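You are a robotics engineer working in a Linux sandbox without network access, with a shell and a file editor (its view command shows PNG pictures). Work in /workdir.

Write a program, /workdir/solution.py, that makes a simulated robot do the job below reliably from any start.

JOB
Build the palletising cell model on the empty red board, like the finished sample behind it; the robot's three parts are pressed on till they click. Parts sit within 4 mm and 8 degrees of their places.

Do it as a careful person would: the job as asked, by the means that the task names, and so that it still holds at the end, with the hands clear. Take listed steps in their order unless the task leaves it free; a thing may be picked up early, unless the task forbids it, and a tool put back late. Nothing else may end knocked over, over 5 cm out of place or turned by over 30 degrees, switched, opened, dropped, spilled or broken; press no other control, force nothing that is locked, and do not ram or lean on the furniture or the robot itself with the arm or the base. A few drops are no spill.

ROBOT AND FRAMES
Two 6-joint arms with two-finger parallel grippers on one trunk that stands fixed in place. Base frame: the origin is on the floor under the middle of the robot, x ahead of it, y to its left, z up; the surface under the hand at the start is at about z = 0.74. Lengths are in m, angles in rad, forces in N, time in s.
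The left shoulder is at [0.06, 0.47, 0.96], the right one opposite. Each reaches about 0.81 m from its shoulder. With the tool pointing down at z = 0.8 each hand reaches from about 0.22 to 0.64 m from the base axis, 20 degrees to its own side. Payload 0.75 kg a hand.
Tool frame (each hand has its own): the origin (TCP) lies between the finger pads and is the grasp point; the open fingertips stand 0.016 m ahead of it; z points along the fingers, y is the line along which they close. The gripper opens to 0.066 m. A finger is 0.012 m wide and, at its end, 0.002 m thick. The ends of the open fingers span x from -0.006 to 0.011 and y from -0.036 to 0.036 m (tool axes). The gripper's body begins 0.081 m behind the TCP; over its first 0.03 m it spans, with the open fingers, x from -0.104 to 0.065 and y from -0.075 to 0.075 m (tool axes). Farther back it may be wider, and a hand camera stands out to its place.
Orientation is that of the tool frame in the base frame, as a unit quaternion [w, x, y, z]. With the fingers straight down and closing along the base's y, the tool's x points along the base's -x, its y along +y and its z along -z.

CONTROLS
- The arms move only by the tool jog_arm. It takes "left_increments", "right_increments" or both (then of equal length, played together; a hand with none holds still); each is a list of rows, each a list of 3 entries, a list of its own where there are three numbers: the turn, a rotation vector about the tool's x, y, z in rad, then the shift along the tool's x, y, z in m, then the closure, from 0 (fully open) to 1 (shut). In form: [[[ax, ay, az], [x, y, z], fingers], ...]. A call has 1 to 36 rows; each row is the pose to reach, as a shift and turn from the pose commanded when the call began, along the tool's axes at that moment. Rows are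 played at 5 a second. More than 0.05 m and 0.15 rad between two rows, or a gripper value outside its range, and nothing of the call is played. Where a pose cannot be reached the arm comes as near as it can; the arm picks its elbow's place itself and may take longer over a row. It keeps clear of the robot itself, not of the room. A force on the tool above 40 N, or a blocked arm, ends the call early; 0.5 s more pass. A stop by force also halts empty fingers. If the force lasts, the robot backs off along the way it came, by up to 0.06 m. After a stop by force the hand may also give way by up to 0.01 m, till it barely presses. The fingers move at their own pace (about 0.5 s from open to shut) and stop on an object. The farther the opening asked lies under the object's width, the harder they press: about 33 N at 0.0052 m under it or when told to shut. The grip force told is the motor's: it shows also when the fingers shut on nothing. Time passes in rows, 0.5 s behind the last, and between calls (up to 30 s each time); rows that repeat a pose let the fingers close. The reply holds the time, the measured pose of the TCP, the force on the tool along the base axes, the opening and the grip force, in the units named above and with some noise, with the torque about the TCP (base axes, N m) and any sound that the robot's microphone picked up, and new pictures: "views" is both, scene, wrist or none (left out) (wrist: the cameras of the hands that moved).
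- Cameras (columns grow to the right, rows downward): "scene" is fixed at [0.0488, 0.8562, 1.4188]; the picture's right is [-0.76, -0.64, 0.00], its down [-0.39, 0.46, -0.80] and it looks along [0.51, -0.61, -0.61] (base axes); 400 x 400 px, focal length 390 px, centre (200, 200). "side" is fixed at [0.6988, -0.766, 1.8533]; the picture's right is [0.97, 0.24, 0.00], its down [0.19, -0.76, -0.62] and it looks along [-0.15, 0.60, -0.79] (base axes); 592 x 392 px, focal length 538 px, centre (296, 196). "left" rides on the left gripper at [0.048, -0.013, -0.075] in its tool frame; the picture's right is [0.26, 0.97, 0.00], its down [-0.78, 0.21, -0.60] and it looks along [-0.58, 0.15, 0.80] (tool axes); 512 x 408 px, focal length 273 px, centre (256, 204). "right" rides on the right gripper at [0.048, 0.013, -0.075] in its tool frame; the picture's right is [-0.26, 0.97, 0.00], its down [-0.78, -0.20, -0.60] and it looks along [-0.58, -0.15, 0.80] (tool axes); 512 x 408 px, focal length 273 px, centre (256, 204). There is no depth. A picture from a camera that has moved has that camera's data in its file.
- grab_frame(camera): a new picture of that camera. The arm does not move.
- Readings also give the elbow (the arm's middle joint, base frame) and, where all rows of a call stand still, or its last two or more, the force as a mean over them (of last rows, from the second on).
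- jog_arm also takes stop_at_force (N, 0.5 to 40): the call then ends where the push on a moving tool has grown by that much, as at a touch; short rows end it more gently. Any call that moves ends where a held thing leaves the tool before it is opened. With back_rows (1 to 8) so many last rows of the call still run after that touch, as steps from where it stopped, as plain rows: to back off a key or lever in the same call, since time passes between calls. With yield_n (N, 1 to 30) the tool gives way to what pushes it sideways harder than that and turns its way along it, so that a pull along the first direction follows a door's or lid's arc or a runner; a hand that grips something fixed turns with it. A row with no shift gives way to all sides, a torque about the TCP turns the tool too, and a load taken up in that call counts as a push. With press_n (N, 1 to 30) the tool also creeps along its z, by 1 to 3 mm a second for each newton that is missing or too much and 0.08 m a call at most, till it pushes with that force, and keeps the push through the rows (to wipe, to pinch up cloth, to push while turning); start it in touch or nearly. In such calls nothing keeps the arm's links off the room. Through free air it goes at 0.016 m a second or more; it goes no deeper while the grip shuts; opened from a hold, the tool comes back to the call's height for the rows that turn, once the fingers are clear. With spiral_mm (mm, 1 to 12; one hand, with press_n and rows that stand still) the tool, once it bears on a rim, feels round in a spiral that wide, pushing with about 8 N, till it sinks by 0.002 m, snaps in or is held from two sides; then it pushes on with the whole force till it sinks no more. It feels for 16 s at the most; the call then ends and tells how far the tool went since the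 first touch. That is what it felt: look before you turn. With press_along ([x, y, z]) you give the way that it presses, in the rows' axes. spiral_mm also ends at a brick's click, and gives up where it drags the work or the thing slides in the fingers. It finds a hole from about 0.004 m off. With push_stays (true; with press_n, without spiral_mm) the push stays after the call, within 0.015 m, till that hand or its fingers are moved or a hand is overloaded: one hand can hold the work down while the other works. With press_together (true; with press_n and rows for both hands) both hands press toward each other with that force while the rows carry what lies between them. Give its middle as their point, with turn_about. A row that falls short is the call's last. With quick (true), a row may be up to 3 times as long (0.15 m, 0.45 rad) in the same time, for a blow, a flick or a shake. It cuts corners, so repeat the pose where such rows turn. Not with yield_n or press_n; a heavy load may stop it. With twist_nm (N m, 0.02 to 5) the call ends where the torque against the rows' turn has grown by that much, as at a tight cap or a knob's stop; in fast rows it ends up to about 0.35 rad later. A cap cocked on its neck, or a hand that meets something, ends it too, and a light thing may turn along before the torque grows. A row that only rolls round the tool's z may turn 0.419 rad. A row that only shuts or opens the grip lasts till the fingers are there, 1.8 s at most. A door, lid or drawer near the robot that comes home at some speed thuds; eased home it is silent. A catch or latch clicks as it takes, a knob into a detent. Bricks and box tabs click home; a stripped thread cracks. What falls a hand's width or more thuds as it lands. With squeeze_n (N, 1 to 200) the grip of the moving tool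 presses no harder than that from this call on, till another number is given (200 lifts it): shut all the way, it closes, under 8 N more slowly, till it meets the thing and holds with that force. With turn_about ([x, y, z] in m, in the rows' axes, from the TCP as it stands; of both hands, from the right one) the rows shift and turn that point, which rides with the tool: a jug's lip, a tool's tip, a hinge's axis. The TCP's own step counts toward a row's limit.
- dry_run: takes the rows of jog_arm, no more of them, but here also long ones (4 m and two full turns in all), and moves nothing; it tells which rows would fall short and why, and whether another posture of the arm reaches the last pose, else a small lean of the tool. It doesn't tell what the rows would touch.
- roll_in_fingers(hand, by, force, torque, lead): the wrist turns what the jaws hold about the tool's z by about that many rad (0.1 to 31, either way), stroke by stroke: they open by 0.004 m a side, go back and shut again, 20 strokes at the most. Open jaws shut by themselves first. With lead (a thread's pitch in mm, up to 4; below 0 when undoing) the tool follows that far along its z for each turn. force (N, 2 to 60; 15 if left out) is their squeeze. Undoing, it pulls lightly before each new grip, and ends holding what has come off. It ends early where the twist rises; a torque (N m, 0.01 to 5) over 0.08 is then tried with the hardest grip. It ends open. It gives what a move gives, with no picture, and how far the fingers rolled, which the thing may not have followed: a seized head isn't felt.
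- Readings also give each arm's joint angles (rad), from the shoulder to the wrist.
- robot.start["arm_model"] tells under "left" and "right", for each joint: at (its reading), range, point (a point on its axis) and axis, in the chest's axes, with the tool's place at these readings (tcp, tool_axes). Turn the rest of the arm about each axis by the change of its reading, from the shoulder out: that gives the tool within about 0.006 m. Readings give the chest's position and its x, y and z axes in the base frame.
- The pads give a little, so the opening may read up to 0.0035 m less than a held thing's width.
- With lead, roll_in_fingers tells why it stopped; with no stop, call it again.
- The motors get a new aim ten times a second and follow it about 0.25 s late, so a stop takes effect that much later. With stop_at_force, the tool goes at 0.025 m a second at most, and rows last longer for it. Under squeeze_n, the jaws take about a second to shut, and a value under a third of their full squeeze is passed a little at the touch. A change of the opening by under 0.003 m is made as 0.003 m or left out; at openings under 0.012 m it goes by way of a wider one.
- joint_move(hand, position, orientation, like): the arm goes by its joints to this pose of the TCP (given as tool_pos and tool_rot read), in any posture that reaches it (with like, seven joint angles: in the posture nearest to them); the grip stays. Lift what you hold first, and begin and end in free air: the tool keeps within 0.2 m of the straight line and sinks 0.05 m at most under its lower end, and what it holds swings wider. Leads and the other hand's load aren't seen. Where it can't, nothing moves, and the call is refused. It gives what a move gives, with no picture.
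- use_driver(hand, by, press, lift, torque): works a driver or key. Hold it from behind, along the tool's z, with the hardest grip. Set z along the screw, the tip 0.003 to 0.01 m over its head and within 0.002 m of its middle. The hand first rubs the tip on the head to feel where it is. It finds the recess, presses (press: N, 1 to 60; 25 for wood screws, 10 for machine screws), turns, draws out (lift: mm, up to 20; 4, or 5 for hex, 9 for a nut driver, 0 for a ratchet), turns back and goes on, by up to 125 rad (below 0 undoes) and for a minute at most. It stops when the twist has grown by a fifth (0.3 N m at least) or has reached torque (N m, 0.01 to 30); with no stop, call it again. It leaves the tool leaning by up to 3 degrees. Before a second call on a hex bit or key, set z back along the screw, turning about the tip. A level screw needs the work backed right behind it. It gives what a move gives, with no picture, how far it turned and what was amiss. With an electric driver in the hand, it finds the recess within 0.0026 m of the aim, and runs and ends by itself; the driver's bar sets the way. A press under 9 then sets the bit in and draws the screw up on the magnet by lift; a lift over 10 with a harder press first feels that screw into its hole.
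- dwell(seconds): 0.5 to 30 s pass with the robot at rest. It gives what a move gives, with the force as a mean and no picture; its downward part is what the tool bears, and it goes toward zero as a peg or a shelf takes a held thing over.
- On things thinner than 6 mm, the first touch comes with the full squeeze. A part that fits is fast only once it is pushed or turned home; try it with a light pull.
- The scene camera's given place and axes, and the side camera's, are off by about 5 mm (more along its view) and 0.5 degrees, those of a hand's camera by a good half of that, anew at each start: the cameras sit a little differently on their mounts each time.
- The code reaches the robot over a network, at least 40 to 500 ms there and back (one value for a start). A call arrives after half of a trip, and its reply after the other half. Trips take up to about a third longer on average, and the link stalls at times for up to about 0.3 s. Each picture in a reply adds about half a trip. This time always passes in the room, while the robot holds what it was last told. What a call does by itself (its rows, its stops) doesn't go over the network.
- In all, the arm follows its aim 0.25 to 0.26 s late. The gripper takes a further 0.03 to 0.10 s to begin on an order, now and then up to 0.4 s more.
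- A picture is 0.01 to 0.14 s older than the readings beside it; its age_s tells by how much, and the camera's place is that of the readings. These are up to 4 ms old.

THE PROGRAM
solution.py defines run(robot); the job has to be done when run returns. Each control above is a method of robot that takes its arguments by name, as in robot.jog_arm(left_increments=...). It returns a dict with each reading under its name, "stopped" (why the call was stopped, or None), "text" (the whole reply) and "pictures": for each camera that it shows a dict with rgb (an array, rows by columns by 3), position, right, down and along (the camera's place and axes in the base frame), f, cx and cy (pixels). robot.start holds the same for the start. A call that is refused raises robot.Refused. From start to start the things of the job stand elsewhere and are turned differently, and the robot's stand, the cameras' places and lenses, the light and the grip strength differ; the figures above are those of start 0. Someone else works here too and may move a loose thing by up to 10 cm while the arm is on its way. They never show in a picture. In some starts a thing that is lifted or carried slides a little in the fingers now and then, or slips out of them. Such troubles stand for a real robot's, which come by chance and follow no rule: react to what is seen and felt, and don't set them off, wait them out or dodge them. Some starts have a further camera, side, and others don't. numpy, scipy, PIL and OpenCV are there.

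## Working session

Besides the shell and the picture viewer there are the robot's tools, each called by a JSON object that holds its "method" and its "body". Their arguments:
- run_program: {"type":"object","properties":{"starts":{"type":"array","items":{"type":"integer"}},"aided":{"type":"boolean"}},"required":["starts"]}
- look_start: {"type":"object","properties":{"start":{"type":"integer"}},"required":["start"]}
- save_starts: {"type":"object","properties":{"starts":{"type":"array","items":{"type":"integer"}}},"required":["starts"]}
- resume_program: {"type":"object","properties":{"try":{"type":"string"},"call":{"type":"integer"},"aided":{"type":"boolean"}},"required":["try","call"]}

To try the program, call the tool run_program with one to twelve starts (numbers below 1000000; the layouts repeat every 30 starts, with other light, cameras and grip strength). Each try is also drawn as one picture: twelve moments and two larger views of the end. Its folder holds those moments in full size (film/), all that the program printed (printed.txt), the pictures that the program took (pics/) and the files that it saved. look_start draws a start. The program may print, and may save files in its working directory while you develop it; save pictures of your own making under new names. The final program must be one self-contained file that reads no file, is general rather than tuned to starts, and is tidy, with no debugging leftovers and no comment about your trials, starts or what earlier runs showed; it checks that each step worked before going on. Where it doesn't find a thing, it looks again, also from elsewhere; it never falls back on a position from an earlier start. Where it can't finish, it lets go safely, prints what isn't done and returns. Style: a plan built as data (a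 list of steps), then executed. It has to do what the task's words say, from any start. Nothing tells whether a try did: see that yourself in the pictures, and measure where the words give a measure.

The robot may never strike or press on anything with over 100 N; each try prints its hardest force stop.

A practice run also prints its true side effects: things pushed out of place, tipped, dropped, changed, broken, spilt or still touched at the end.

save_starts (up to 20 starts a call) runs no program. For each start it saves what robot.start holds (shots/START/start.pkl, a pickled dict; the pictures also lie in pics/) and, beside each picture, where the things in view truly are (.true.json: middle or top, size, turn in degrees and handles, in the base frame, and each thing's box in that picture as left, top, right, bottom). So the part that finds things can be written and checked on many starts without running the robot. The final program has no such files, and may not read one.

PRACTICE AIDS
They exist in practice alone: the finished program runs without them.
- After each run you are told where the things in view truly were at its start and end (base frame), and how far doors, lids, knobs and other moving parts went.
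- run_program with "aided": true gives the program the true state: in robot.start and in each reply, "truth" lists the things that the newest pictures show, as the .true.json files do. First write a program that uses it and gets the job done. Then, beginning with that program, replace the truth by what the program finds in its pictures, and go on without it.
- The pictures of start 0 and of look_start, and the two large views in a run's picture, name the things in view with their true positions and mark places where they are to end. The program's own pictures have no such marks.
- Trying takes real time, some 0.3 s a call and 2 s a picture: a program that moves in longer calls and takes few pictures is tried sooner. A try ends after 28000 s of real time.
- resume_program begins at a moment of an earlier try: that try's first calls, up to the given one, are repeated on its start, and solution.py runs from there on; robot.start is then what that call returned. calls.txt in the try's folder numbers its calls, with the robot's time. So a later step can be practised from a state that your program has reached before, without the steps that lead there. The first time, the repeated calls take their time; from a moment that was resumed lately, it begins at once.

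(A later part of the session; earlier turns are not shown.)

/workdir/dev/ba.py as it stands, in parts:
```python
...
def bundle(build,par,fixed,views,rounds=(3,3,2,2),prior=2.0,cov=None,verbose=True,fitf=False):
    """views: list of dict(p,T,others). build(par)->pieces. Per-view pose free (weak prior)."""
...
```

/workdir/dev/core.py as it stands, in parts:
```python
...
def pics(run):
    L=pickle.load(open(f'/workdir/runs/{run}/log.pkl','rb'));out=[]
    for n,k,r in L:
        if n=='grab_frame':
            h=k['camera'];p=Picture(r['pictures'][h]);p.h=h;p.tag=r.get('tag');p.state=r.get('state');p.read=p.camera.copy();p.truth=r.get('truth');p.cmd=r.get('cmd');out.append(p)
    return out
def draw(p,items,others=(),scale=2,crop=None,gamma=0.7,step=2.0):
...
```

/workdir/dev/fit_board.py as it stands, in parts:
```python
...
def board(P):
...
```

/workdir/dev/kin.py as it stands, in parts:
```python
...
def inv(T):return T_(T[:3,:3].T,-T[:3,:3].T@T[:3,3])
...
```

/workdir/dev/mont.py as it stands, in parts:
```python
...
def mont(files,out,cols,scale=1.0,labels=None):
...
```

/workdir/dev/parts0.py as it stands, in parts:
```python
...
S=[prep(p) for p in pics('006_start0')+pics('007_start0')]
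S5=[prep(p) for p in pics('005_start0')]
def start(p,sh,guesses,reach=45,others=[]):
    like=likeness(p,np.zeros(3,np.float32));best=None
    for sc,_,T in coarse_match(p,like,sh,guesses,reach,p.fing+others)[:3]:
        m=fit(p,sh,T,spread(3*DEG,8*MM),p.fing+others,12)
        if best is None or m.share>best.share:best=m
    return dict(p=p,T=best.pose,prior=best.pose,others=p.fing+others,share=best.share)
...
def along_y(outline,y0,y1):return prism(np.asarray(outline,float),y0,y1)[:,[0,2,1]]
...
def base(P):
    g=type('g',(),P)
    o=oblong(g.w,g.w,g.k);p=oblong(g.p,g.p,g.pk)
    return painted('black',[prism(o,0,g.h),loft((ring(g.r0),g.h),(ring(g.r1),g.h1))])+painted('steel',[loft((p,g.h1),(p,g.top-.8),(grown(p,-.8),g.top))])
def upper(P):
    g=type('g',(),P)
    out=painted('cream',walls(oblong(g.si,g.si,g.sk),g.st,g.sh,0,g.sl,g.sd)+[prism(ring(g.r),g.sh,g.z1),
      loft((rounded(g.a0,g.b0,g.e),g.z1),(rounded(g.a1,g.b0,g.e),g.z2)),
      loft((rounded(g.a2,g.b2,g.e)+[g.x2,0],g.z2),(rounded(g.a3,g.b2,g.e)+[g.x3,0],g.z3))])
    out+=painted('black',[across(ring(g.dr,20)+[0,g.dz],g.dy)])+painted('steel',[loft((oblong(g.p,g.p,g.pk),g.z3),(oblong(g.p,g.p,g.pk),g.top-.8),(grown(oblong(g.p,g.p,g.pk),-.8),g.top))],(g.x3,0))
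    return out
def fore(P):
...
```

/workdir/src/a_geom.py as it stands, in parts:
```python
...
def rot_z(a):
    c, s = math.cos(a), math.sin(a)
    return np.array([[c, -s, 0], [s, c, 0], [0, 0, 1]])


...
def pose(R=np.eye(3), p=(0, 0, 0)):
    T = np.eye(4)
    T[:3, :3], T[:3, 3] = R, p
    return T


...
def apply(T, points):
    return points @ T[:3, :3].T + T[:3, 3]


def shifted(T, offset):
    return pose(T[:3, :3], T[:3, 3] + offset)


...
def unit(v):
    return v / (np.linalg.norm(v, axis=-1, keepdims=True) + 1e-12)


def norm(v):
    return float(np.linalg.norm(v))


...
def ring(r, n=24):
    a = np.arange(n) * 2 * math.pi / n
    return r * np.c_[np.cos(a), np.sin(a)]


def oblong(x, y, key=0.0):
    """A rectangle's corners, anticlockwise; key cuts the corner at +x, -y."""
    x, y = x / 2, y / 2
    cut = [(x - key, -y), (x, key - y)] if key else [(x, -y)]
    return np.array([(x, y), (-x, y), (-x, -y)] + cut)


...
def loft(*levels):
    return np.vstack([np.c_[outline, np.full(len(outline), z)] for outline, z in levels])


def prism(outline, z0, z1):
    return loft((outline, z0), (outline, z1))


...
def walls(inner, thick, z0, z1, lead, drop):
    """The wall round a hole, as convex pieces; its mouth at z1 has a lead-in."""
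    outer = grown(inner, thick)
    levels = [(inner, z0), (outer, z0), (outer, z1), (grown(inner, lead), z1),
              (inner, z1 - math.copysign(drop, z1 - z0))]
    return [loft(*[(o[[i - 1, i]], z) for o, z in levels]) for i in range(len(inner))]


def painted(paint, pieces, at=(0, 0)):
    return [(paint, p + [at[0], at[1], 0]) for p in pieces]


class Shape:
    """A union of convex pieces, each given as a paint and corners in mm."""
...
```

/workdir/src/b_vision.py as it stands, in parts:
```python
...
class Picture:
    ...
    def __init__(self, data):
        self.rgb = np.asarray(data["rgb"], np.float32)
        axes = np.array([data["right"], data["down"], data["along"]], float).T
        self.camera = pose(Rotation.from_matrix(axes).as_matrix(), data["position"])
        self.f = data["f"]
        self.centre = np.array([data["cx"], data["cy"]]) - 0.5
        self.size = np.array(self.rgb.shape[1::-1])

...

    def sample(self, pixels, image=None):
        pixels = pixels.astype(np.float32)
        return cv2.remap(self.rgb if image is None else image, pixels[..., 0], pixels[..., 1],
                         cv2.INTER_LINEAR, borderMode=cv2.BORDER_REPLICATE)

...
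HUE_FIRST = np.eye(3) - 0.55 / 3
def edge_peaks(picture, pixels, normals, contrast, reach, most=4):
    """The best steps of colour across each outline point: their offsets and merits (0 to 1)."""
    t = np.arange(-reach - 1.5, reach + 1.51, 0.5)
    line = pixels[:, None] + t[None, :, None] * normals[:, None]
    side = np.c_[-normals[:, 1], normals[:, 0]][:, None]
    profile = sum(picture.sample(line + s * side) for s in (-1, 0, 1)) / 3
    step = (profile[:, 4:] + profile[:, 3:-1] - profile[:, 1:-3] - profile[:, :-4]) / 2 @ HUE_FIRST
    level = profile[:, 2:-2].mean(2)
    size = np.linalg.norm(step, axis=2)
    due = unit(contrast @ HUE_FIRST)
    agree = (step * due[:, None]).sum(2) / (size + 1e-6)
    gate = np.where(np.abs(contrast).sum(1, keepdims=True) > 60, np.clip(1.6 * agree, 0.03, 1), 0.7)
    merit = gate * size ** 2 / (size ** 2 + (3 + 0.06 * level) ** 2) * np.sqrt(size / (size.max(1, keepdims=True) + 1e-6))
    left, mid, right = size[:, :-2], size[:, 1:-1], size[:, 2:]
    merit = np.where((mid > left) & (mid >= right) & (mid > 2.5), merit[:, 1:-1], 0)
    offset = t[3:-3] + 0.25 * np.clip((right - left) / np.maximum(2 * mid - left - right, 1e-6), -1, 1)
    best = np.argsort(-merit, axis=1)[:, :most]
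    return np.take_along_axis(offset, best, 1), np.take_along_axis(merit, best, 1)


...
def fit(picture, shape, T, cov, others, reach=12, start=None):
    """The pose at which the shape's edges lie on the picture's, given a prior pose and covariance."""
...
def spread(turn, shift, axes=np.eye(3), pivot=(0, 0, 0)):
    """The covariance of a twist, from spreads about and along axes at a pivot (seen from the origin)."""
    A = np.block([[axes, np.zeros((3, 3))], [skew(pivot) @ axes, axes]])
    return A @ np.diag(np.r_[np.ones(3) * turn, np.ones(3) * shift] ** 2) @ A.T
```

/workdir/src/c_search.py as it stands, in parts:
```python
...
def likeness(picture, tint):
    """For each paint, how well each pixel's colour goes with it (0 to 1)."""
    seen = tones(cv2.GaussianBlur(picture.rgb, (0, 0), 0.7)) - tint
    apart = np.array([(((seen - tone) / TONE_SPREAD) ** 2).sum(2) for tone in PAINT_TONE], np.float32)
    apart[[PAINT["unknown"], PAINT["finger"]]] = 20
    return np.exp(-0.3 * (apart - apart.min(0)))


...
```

View /workdir/view/a.png

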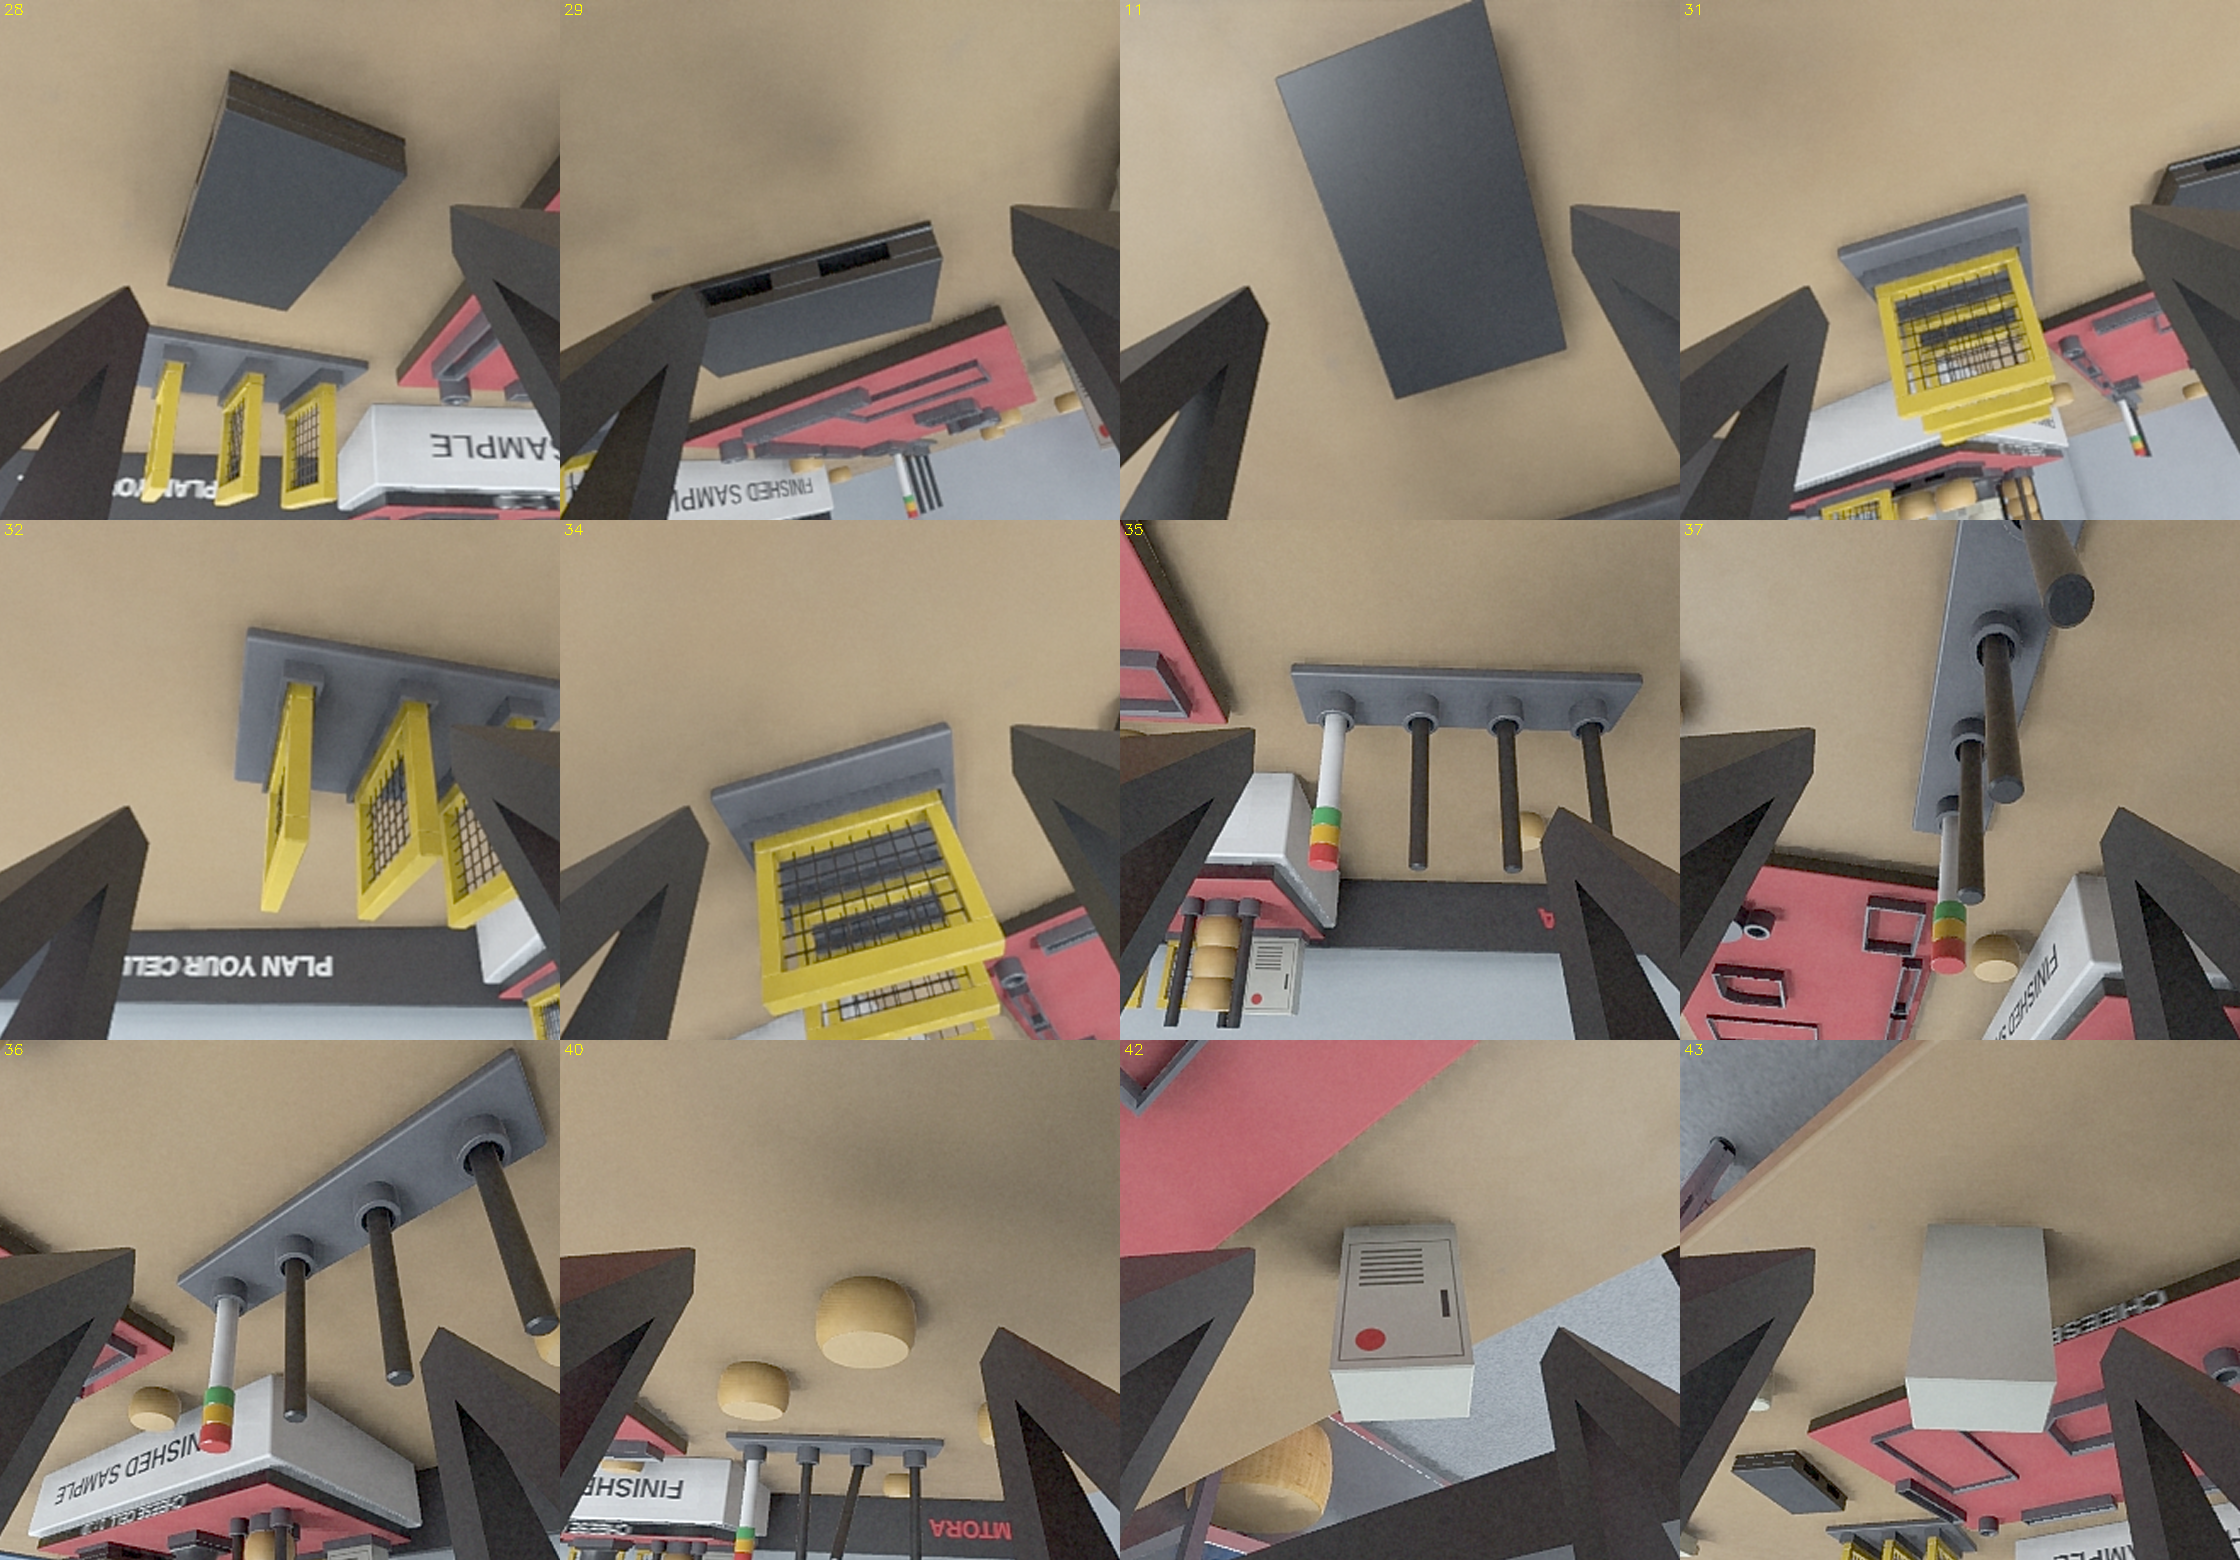

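```bash
cd /workdir/dev; export OMP_NUM_THREADS=1 OPENBLAS_NUM_THREADS=1; cat >> parts0.py <<'E'
def moved(pieces,T):return [(p,apply(T,c)) for p,c in pieces]
def pallet(P):
    g=type('g',(),P)
    return painted('black',[prism(oblong(g.a,g.b),0,g.z0),prism(oblong(g.a,g.b),g.z1,g.h)]+[box(-g.c,g.c,y0,y1,g.z0,g.z1) for y0,y1 in((-g.y2,-g.y1),(-g.y0,g.y0),(g.y1,g.y2))])
def fence(P):
    g=type('g',(),P)
    return painted('yellow',[box(-g.w,-g.wi,-g.t,g.t,0,g.h),box(g.wi,g.w,-g.t,g.t,0,g.h),box(-g.wi,g.wi,-g.t,g.t,0,g.z0),box(-g.wi,g.wi,-g.t,g.t,g.z1,g.h)])
def fence_rack(P):
    g=type('g',(),P);out=painted('slate',[prism(oblong(g.ra,g.rb),0,g.rz)])
    for y in(-50,0,50):out+=painted('slate',walls(oblong(g.ia,g.ib),g.rt,g.rz,g.rh,1.3,2.7),(0,y))+moved(fence(P),pose(p=(0,y,g.rz)))
    return out
def post(P):return painted('black',[prism(ring(P['pr'],16),0,P['ph'])])
def beacon(P):
    g=type('g',(),P)
    return painted('white',[prism(ring(g.sr,16),0,g.l0)])+[(c,prism(ring(g.lr,16),a,b)) for c,a,b in(('green',g.l0,g.l1),('amber',g.l1,g.l2),('red',g.l2,g.ph))]
def rod_rack(P):
    g=type('g',(),P);out=painted('slate',[prism(oblong(g.ra,g.rb),0,g.rz)])
    for x in(-72,-24,24,72):out+=painted('slate',walls(ring(g.ri+(g.rk if x==72 else 0),16),g.rt,g.rz,g.rh,1,1.7),(x,0))+moved(beacon(P) if x==72 else post(P),pose(p=(x,0,g.rz)))
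    return out
def wheel(P):
    g=type('g',(),P)
    return painted('cheese',[loft(*[(ring(r,24),z) for r,z in((g.r0,0),(g.r1,3),(g.r2,7),(g.r3,g.h/2),(g.r2,g.h-7),(g.r1,g.h-3),(g.r0,g.h))])])
def cabinet(P):
    g=type('g',(),P)
    return painted('grey',[prism(oblong(g.a,g.b),0,g.h)])+painted('red',[along_y(ring(g.r,12)+[g.x,g.z],-g.b/2-.15,0)])+painted('black',[box(g.hx,g.hx+g.hw,-g.b/2-.15,0,g.h0,g.h1)])
E
cat > fit_rest.py <<'E'
from parts0 import *
ims=[]
def go(build,P,fixed,T0,I,reach=50,rounds=(8,6,4,3,2,2),crop=240):
    sh=Shape(build(P));V=[start(S[i],sh,T0 if isinstance(T0,list) else [T0],reach) for i in I]
    P=bundle(build,P,fixed,V,rounds,prior=3,verbose=False);print([round(v['share'],2) for v in V])
    ims.extend(draw(v['p'],[(Shape(build(P)),v['T'])],v['others'],2,crop,step=1.5) for v in V[:3]);return P
go(pallet,dict(a=56,b=96,z0=3,z1=12,h=16,c=27,y0=7,y1=33,y2=47),['b'],pose(rot_z(-111*DEG),[.465,-.065,.74]),(28,29,30,11,6,5,7))
go(fence_rack,dict(w=39,wi=31,t=4.5,h=82,z0=12,z1=74,ra=106,rb=150,rz=8,ia=81,ib=12,rt=3,rh=18),['w'],pose(rot_z(-18*DEG),[.638,-.086,.74]),(32,34,31,33,12,13,28))
go(rod_rack,dict(pr=5,ph=100,sr=6,lr=7.5,l0=70,l1=80,l2=90,ra=190,rb=50,rz=8,ri=6.5,rk=0,rt=3,rh=20),['ph'],pose(rot_z(-90*DEG),[.62,.498,.74]),(35,36,37,14))
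go(wheel,dict(r0=16.5,r1=18.8,r2=20,r3=20.5,h=24),['r3'],pose(p=[.378,.523,.74]),(39,40,41),crop=120)
go(cabinet,dict(a=50,b=32,h=86,r=5,x=13,z=74,hx=-18,hw=3,h0=38,h1=52),['h'],pose(rot_z(55*DEG),[.35,.21,.74]),(42,43,44,15))
mont(ims,'/workdir/view/a.png',5)
E
python fit_rest.py
```

```text
a=55.83, z0=0.01, z1=10.43(±0.2), h=14.75, c=27.78, y0=8.01(±0.3), y1=32.04(±0.2), y2=47.98
[0.82, 0.86, 0.85, 0.92, 0.94, 0.93, 0.86]
wi=32.23, t=4.48, h=83.02, z0=16.58, z1=73.58, ra=99.47, rb=149.49, rz=5.76, ia=78.86(±0.2), ib=9.73, rt=1.86, rh=17.08
[0.65, 0.73, 0.67, 0.68, 0.68, 0.69, 0.64]
pr=4.75, sr=6.12, lr=7.53, l0=71.17(±0.2), l1=80.97(±0.2), l2=90.94(±0.2), ra=189.29(±0.2), rb=43.43, rz=6.12, ri=6.76, rk=-0.02, rt=0.92, rh=20.99(±0.2)
[0.77, 0.74, 0.65, 0.73]
r0=17.85(±0.2), r1=19.23(±0.2), r2=20.03(±0.2), h=22.67(±0.3)
[0.55, 0.47, 0.52]
a=50.40(±0.3), b=32.18(±0.2), r=5.64(±0.3), x=11.44(±0.3), z=72.03(±0.5), hx=-22.19(±0.4), hw=6.42(±0.6), h0=46.01(±0.7), h1=51.90(±2.9)
[0.56, 0.74, 0.36, 0.91]
```

View /workdir/view/a.png

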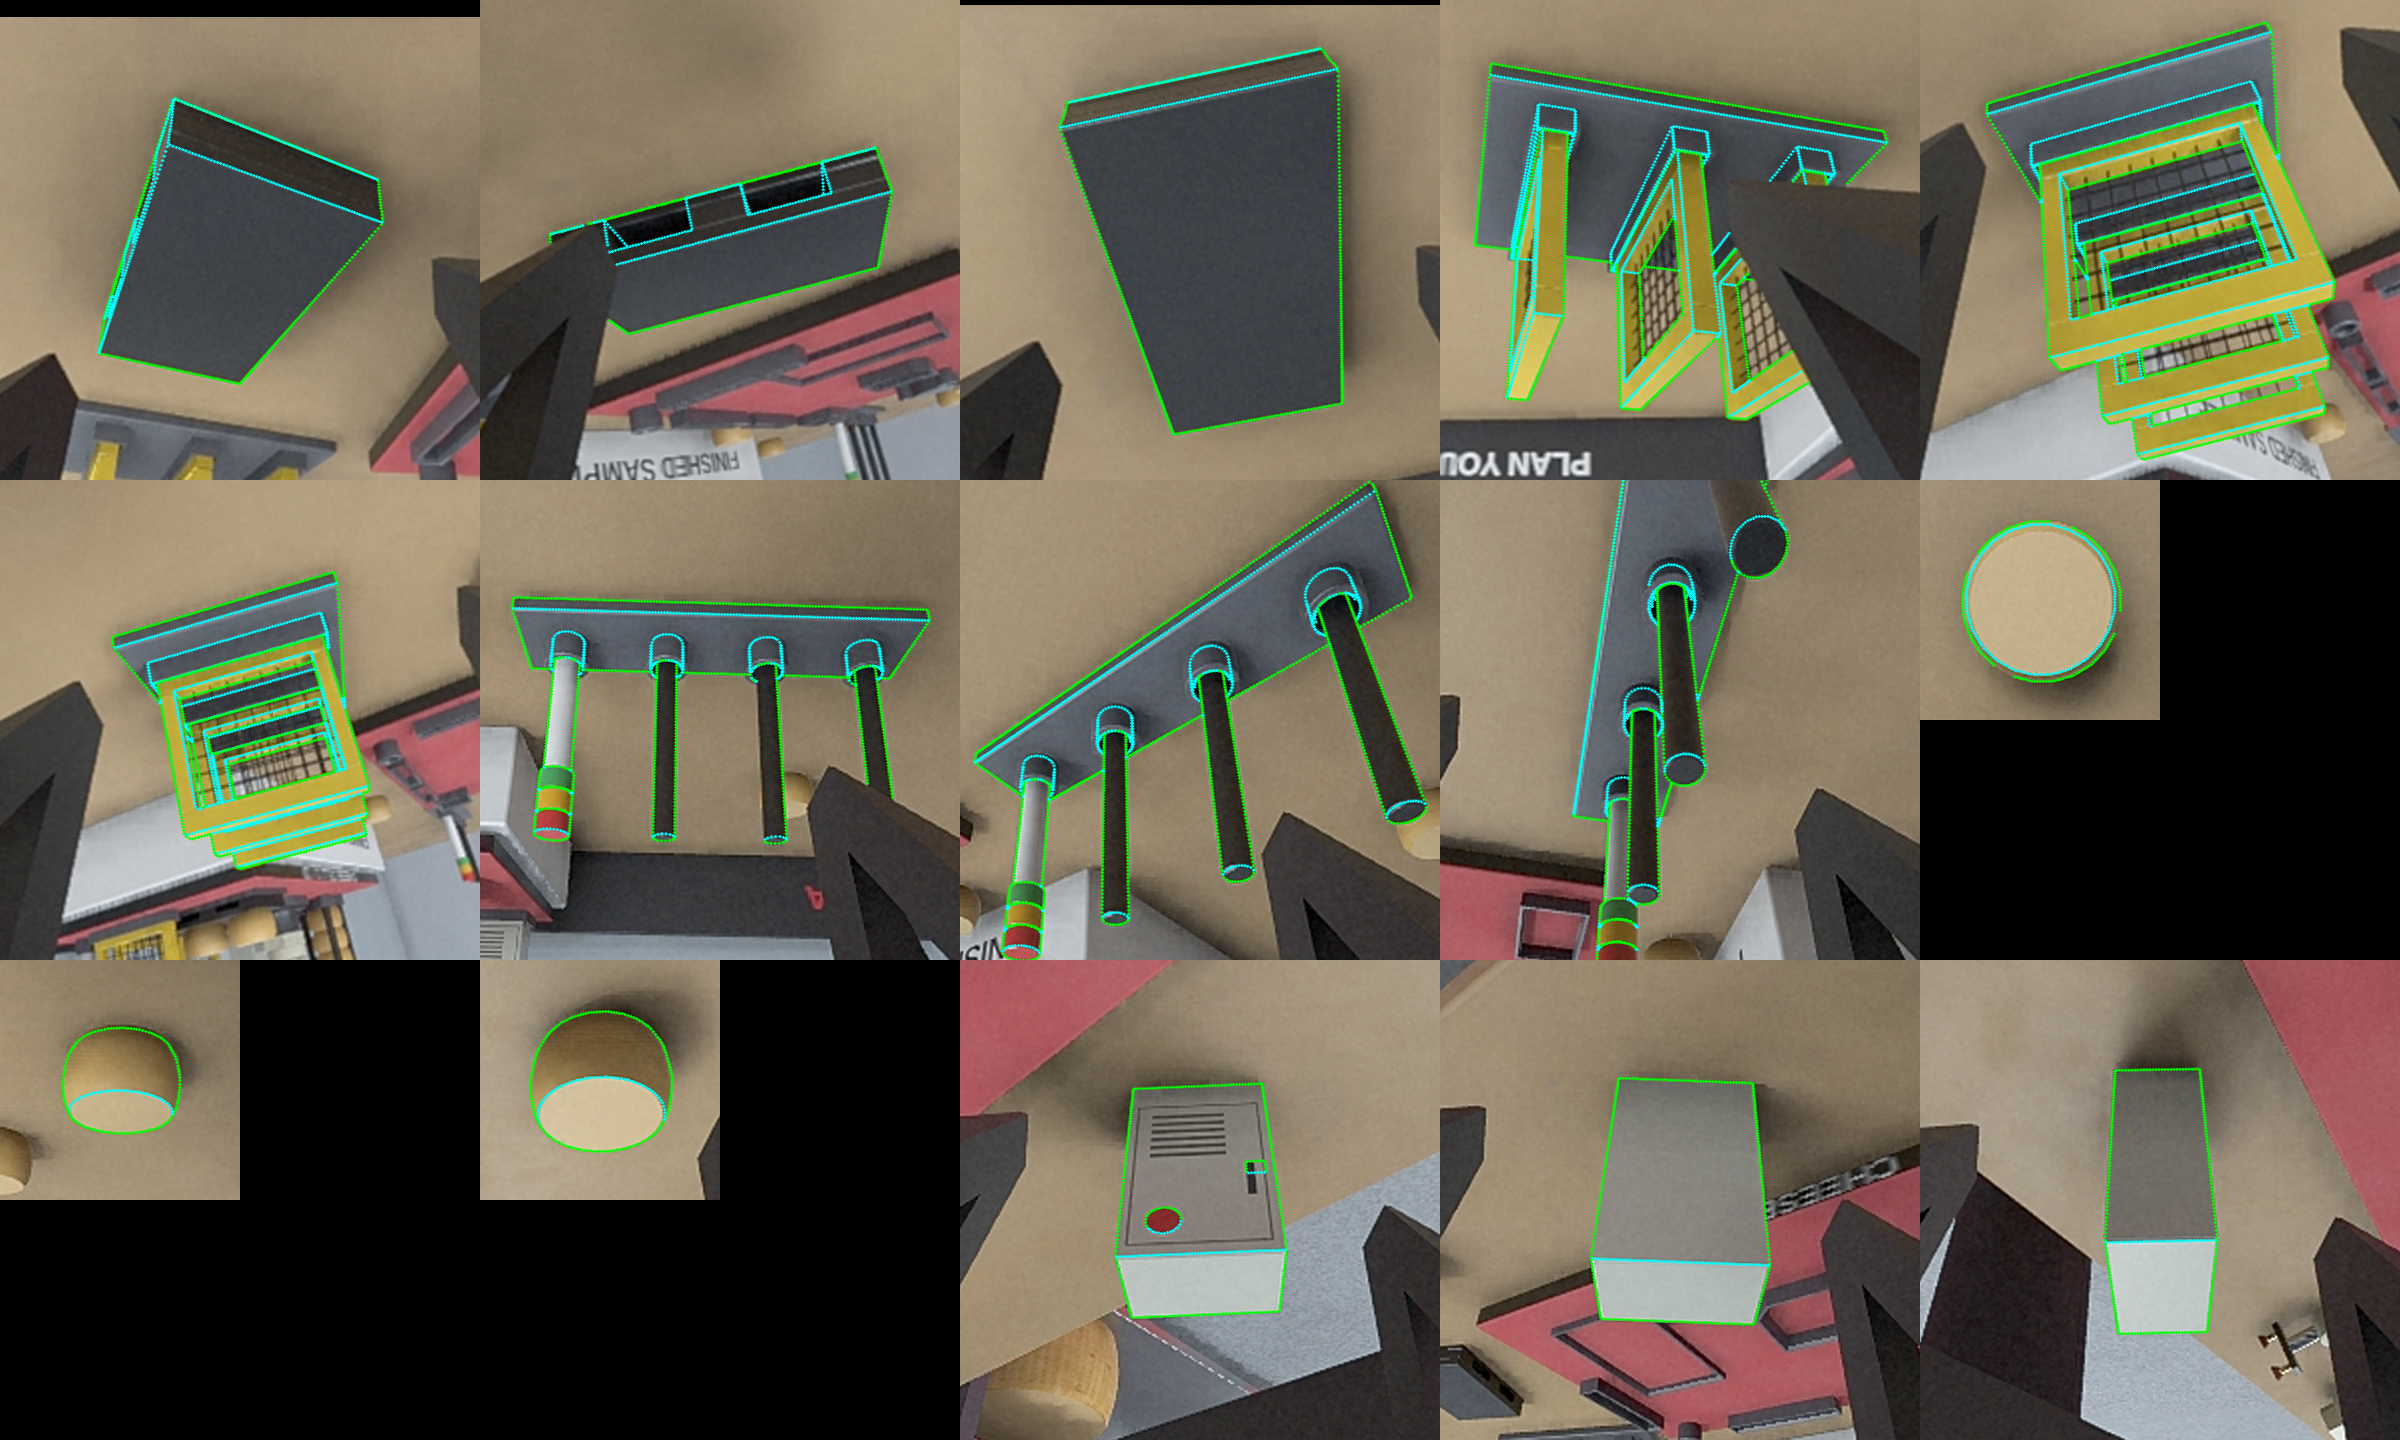

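```bash
cd /workdir/dev; export OMP_NUM_THREADS=1 OPENBLAS_NUM_THREADS=1; cat > t_gamma.py <<'E'
import sys
from parts0 import *
G=float(sys.argv[1])
for p in S:p.rgb0=p.rgb
def go(build,P,fixed,T0,I,reach=50,rounds=(4,3,2,2,2)):
    for p in S:p.rgb=p.rgb0
    sh=Shape(build(P));V=[start(S[i],sh,[T0],reach) for i in I]
    for p in S:p.rgb=(150*(p.rgb0/150)**G).astype(np.float32)
    P=bundle(build,P,fixed,V,rounds,prior=3,verbose=False)
go(pallet,dict(a=56,b=96,z0=3,z1=12,h=16,c=27,y0=7,y1=33,y2=47),['b','z0','z1','c','y0','y1','y2'],pose(rot_z(-111*DEG),[.465,-.065,.74]),(28,29,30,11,6,5,7))
go(rod_rack,dict(pr=5,ph=100,sr=6,lr=7.5,l0=70,l1=80,l2=90,ra=190,rb=44,rz=7,ri=6.5,rk=0,rt=2.5,rh=20),['ph'],pose(rot_z(-90*DEG),[.62,.498,.74]),(35,36,37,14))
go(base,dict(w=46,k=9,h=12,r0=20.5,r1=18.5,h1=35,p=16,pk=4,top=47),['w'],pose(rot_z(24*DEG),[.36,-.242,.74]),range(16,25))
E
for g in 1 1.6 2.2; do echo gamma $g; python t_gamma.py $g; done; python - <<'E'
from parts0 import *
for p,row,cs in((pics('009_start0')[0],300,slice(343,357)),(pics('009_start0')[6],300,slice(141,155))):print(p.rgb[row,cs,1])
E
```

```text
gamma 1
a=55.77, h=14.70
pr=4.74, sr=6.12, lr=7.54, l0=71.20(±0.2), l1=81.00(±0.2), l2=90.96(±0.2), ra=189.27(±0.2), rb=43.42, rz=6.08, ri=6.82, rk=0.09, rt=1.65, rh=21.20(±0.2)
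k=9.09, h=12.41, r0=20.62, r1=18.85, h1=34.59, p=15.87, pk=4.11, top=46.37
gamma 1.6
a=55.82, h=14.79
pr=4.82, sr=6.16, lr=7.54, l0=71.11(±0.2), l1=81.05(±0.2), l2=90.97(±0.2), ra=189.17(±0.2), rb=42.79, rz=6.86, ri=6.97, rk=-0.25, rt=2.38, rh=21.65(±0.2)
k=9.08, h=12.45, r0=20.67, r1=18.85, h1=34.57, p=15.85, pk=4.13, top=46.33
gamma 2.2
a=55.87, h=14.81
pr=4.87, sr=6.16, lr=7.53, l0=71.00(±0.2), l1=81.08(±0.2), l2=90.92(±0.2), ra=189.05(±0.2), rb=42.84, rz=6.96, ri=7.02, rk=-0.35, rt=2.43, rh=21.63(±0.2)
k=9.05, h=12.45, r0=20.55, r1=18.85, h1=34.56, p=15.79, pk=4.03(±0.2), top=46.23(±0.2)
[138. 137. 137. 138. 136. 156.  30.  33.  38.  39.  39.  39.  37.  37.]
[ 27.  29.  28.  27.  17.  80. 176. 183. 176. 176. 177. 178. 176. 178.]
```

```bash
cd /workdir/dev; export OMP_NUM_THREADS=1 OPENBLAS_NUM_THREADS=1; python - <<'E'
s=open('/workdir/src/b_vision.py').read()
old=s[s.index("    step = (profile[:, 4:]"):s.index("    best = np.argsort")]
new='''    step = (profile[:, 4:] + profile[:, 3:-1] - profile[:, 1:-3] - profile[:, :-4]) / 2
    level = np.sqrt(profile[:, 2:-2])
    light, step = np.linalg.norm(step @ HUE_FIRST, axis=2), step / (2 * level + 1) @ HUE_FIRST
    size = np.linalg.norm(step, axis=2)
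    agree = (step * unit(contrast @ HUE_FIRST)[:, None]).sum(2) / (size + 1e-6)
    gate = np.where(np.abs(contrast).sum(1, keepdims=True) > 60, np.clip(1.6 * agree, 0.03, 1), 0.7)
    merit = gate * size ** 2 / (size ** 2 + (3 + 0.06 * level.mean(2)) ** 2)
    left, mid, right = light[:, :-2], light[:, 1:-1], light[:, 2:]
    size = size[:, 1:-1] * ((mid > left) & (mid >= right))
    merit = merit[:, 1:-1] * (size > 2.5) * np.sqrt(size / (size.max(1, keepdims=True) + 1e-6))
    offset = t[3:-3] + 0.25 * np.clip((right - left) / np.maximum(2 * mid - left - right, 1e-6), -1, 1)
'''
s=s.replace(old,new).replace("profile = sum(picture.sample(line + s * side) for s in (-1, 0, 1)) / 3","profile = sum(picture.sample(line + s * side, picture.light) for s in (-1, 0, 1)) / 3")
s=s.replace("""        axes = np.array([data["right"]""","""        self.light = self.rgb ** 2
        axes = np.array([data["right"]""").replace("def sample(self, pixels, image=None):","def sample(self, pixels, image):").replace("cv2.remap(self.rgb if image is None else image, pixels[..., 0], pixels[..., 1],\n                         cv2.INTER_LINEAR, borderMode=cv2.BORDER_REPLICATE)","cv2.remap(image, pixels[..., 0], pixels[..., 1], cv2.INTER_LINEAR, borderMode=cv2.BORDER_REPLICATE)")
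open('/workdir/src/b_vision.py','w').write(s)
E
python t_gamma.py 1
cat > fit_sample.py <<'E'
from parts0 import *
from fit_board import board
PB,TB=pickle.load(open('board2.pkl','rb'))
V=[]
for p,T in zip(S5[:26],TB):
    T=p.camera@inv(p.read)@T;V.append(dict(p=p,T=T,prior=T,others=p.fing))
PB=bundle(board,PB,['L','W'],V,(3,3,2,2),prior=2,fitf=True)
pickle.dump((PB,[v['T'] for v in V]),open('board3.pkl','wb'))
PF,TF=pickle.load(open('fore.pkl','rb'))
PF.update(si=15.2,sk=4.5,st=4.5,sl=1,sd=2.5)
Pb=dict(w=46,k=9,h=12.4,r0=20.6,r1=18.8,h1=35,p=16,pk=4.3,top=46.8)
PU=dict(si=17,sk=4.3,st=7,sh=12.2,sl=1,sd=2.9,r=19.1,z1=24.4,a0=28.5,b0=26.4,a1=24,z2=51,a2=23,b2=19.6,x2=0,a3=23,x3=-9.5,z3=100.8,dr=11,dz=40.2,dy=16.6,p=14.4,pk=4.5,top=113,e=.3)
PW=dict(r0=17.6,r1=19.2,r2=20.1,r3=20.5,h=24)
def at(x,y,z,a=0,s=1):return pose(rot_z(a*DEG)*s,(x,y,z))
def sample(P):
    g=type('g',(),P);b=type('b',(),PB);z=b.z
    out=board(PB)+moved(base(Pb),at(b.bx,b.by,z+g.zb))+moved(upper(PU),at(b.bx,b.by,z+g.zu,0,g.su/100))+moved(fore(PF),at(b.bx+g.xf,b.by,z+g.zf,0,g.sf/100))
    out+=moved(pallet(dict(a=56,b=96,z0=3,z1=11,h=g.ph,c=27.8,y0=8,y1=32,y2=47.8)),at(b.px,b.py,z))
    out+=moved(wheel(PW),at(b.px+g.x1,b.py+g.y1,z+g.zw))+moved(wheel(PW),at(b.px+g.x2,b.py+g.y2,z+g.zw))
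    for i in range(3):out+=moved(wheel(PW),at(b.mx,b.my,z+g.zm+i*g.dm))
    for a in(90,210,330):out+=moved(post(dict(pr=5,ph=100)),at(b.mx+b.mr*math.cos(a*DEG),b.my+b.mr*math.sin(a*DEG),z+g.zp))
    out+=moved(beacon(dict(sr=6,lr=7.5,l0=70,l1=80,l2=90,ph=100)),at(b.kx,b.ky,z+g.zk))
    out+=moved(cabinet(dict(a=50,b=32,h=86,r=5.6,x=11.4,z=72,hx=-20,hw=3.5,h0=42,h1=58)),at(b.cx,b.cy,z+g.zc))
    F=fence(dict(w=39,wi=32,t=4.5,h=82,z0=g.f0,z1=g.f1))
    for T in(at(b.f1,b.fy,z+g.ze),at(b.f2,b.fy,z+g.ze),at(b.f3x,b.f3y,z+g.ze,90)):out+=moved(F,T)
    out+=painted('white',[box(-g.pa,g.pa,-g.pb,g.pb,-g.pz,0)])
    return out
P=dict(zb=0,zu=35,su=100,xf=-9.5,zf=136,sf=100,ph=16,x1=0,y1=23,x2=0,y2=-23,zw=16,zm=15,dm=24,zp=0,zk=0,zc=0,ze=0,f0=15,f1=73,pa=180,pb=120,pz=55)
sh=Shape(sample(P));V=[]
for i in range(26,31):
    p=S5[i];like=likeness(p,np.zeros(3,np.float32));best=None
    T=TF[-1]@inv(at((PB['bx']-9.5)*MM,PB['by']*MM,.1475));T=pose(rot_z(-92*DEG),T[:3,3])
    for d in(-.015,0,.015):
        V1=start(p,sh,[shifted(T,Z*d)],50)
        m=fit(p,sh,V1['T'],spread(3*DEG,10*MM),p.fing,24)
        if best is None or m.share>best.share:best=m
    V.append(dict(p=p,T=best.pose,prior=best.pose,others=p.fing,share=best.share))
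P=bundle(sample,P,[],V,(8,6,4,3,2,2),prior=4)
print([v['T'][:3,3]*1000 for v in V])
mont([draw(v['p'],[(Shape(sample(P)),v['T'])],v['others'],1.5) for v in V],'/workdir/view/a.png',3)
E
python fit_sample.py
```

```text
a=55.85, h=14.89
pr=4.83, sr=6.17, lr=7.53, l0=71.04(±0.2), l1=81.06(±0.2), l2=90.93(±0.2), ra=189.18(±0.2), rb=42.78, rz=6.94, ri=6.91, rk=-0.07, rt=1.98, rh=21.54(±0.2)
k=9.10, h=12.51, r0=20.65, r1=18.85, h1=34.62, p=15.81, pk=4.08, top=46.28
rms 0.39 share 0.701 (np.float64(271.27284477612665), array([255.38, 203.04]))
rms 0.379 share 0.704 (np.float64(271.2006243380312), array([255.38, 202.97]))
rms 0.328 share 0.704 (np.float64(271.32363565145585), array([255.41, 203.25]))
rms 0.321 share 0.706 (np.float64(271.3804637301111), array([255.41, 203.35]))
z=11.93, dr=18.01, dh=14.93, mx=-115.33, my=-45.04, mr=27.35, si=5.64, so=8.50, sh=14.48, sl=0.85, sd=1.35(±0.3), ki=6.59, ko=9.56, kh=13.85, kx=138.78, ky=90.72, bi=47.25, bk=9.41, bt=2.84, bh=10.28, bl=1.24, bd=2.10, bx=-11.96, by=-34.95, pa=57.00, pb=97.34, pt=3.02, ph=5.11, pl=1.39, pd=2.01, px=98.51, py=-34.94, ca=51.36, cb=33.43, ct=2.74, ch=10.41, cl=1.12, cd=1.77(±0.2), cx=-128.42, cy=72.58, f1=-40.07, f2=58.31, fy=92.82, f3x=154.74, f3y=22.34, fa=79.20, fb=9.81, ft=2.94, fh=10.19, fl=1.34, fd=2.77
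rms 1.354 share 0.569 
rms 0.949 share 0.597 
rms 0.681 share 0.6 
rms 0.573 share 0.605 
rms 0.447 share 0.608 
rms 0.443 share 0.611 
zb=1.58, zu=37.15, su=100.40, xf=-11.01, zf=141.03, sf=100.24, ph=16.21(±0.2), x1=-0.05(±0.2), y1=24.10(±0.2), x2=-0.02, y2=-24.11(±0.2), zw=16.92, zm=15.26, dm=24.18, zp=0.51(±0.2), zk=0.77(±0.2), zc=0.39, ze=0.33, f0=15.26, f1=72.37, pa=180.13, pb=119.73, pz=54.92(±0.2)
[array([823.96, 203.71, 802.53]), array([827.17, 208.97, 804.59]), array([823.49, 195.33, 808.36]), array([831.5 , 215.63, 806.98]), array([825.53, 193.93, 806.66])]
```

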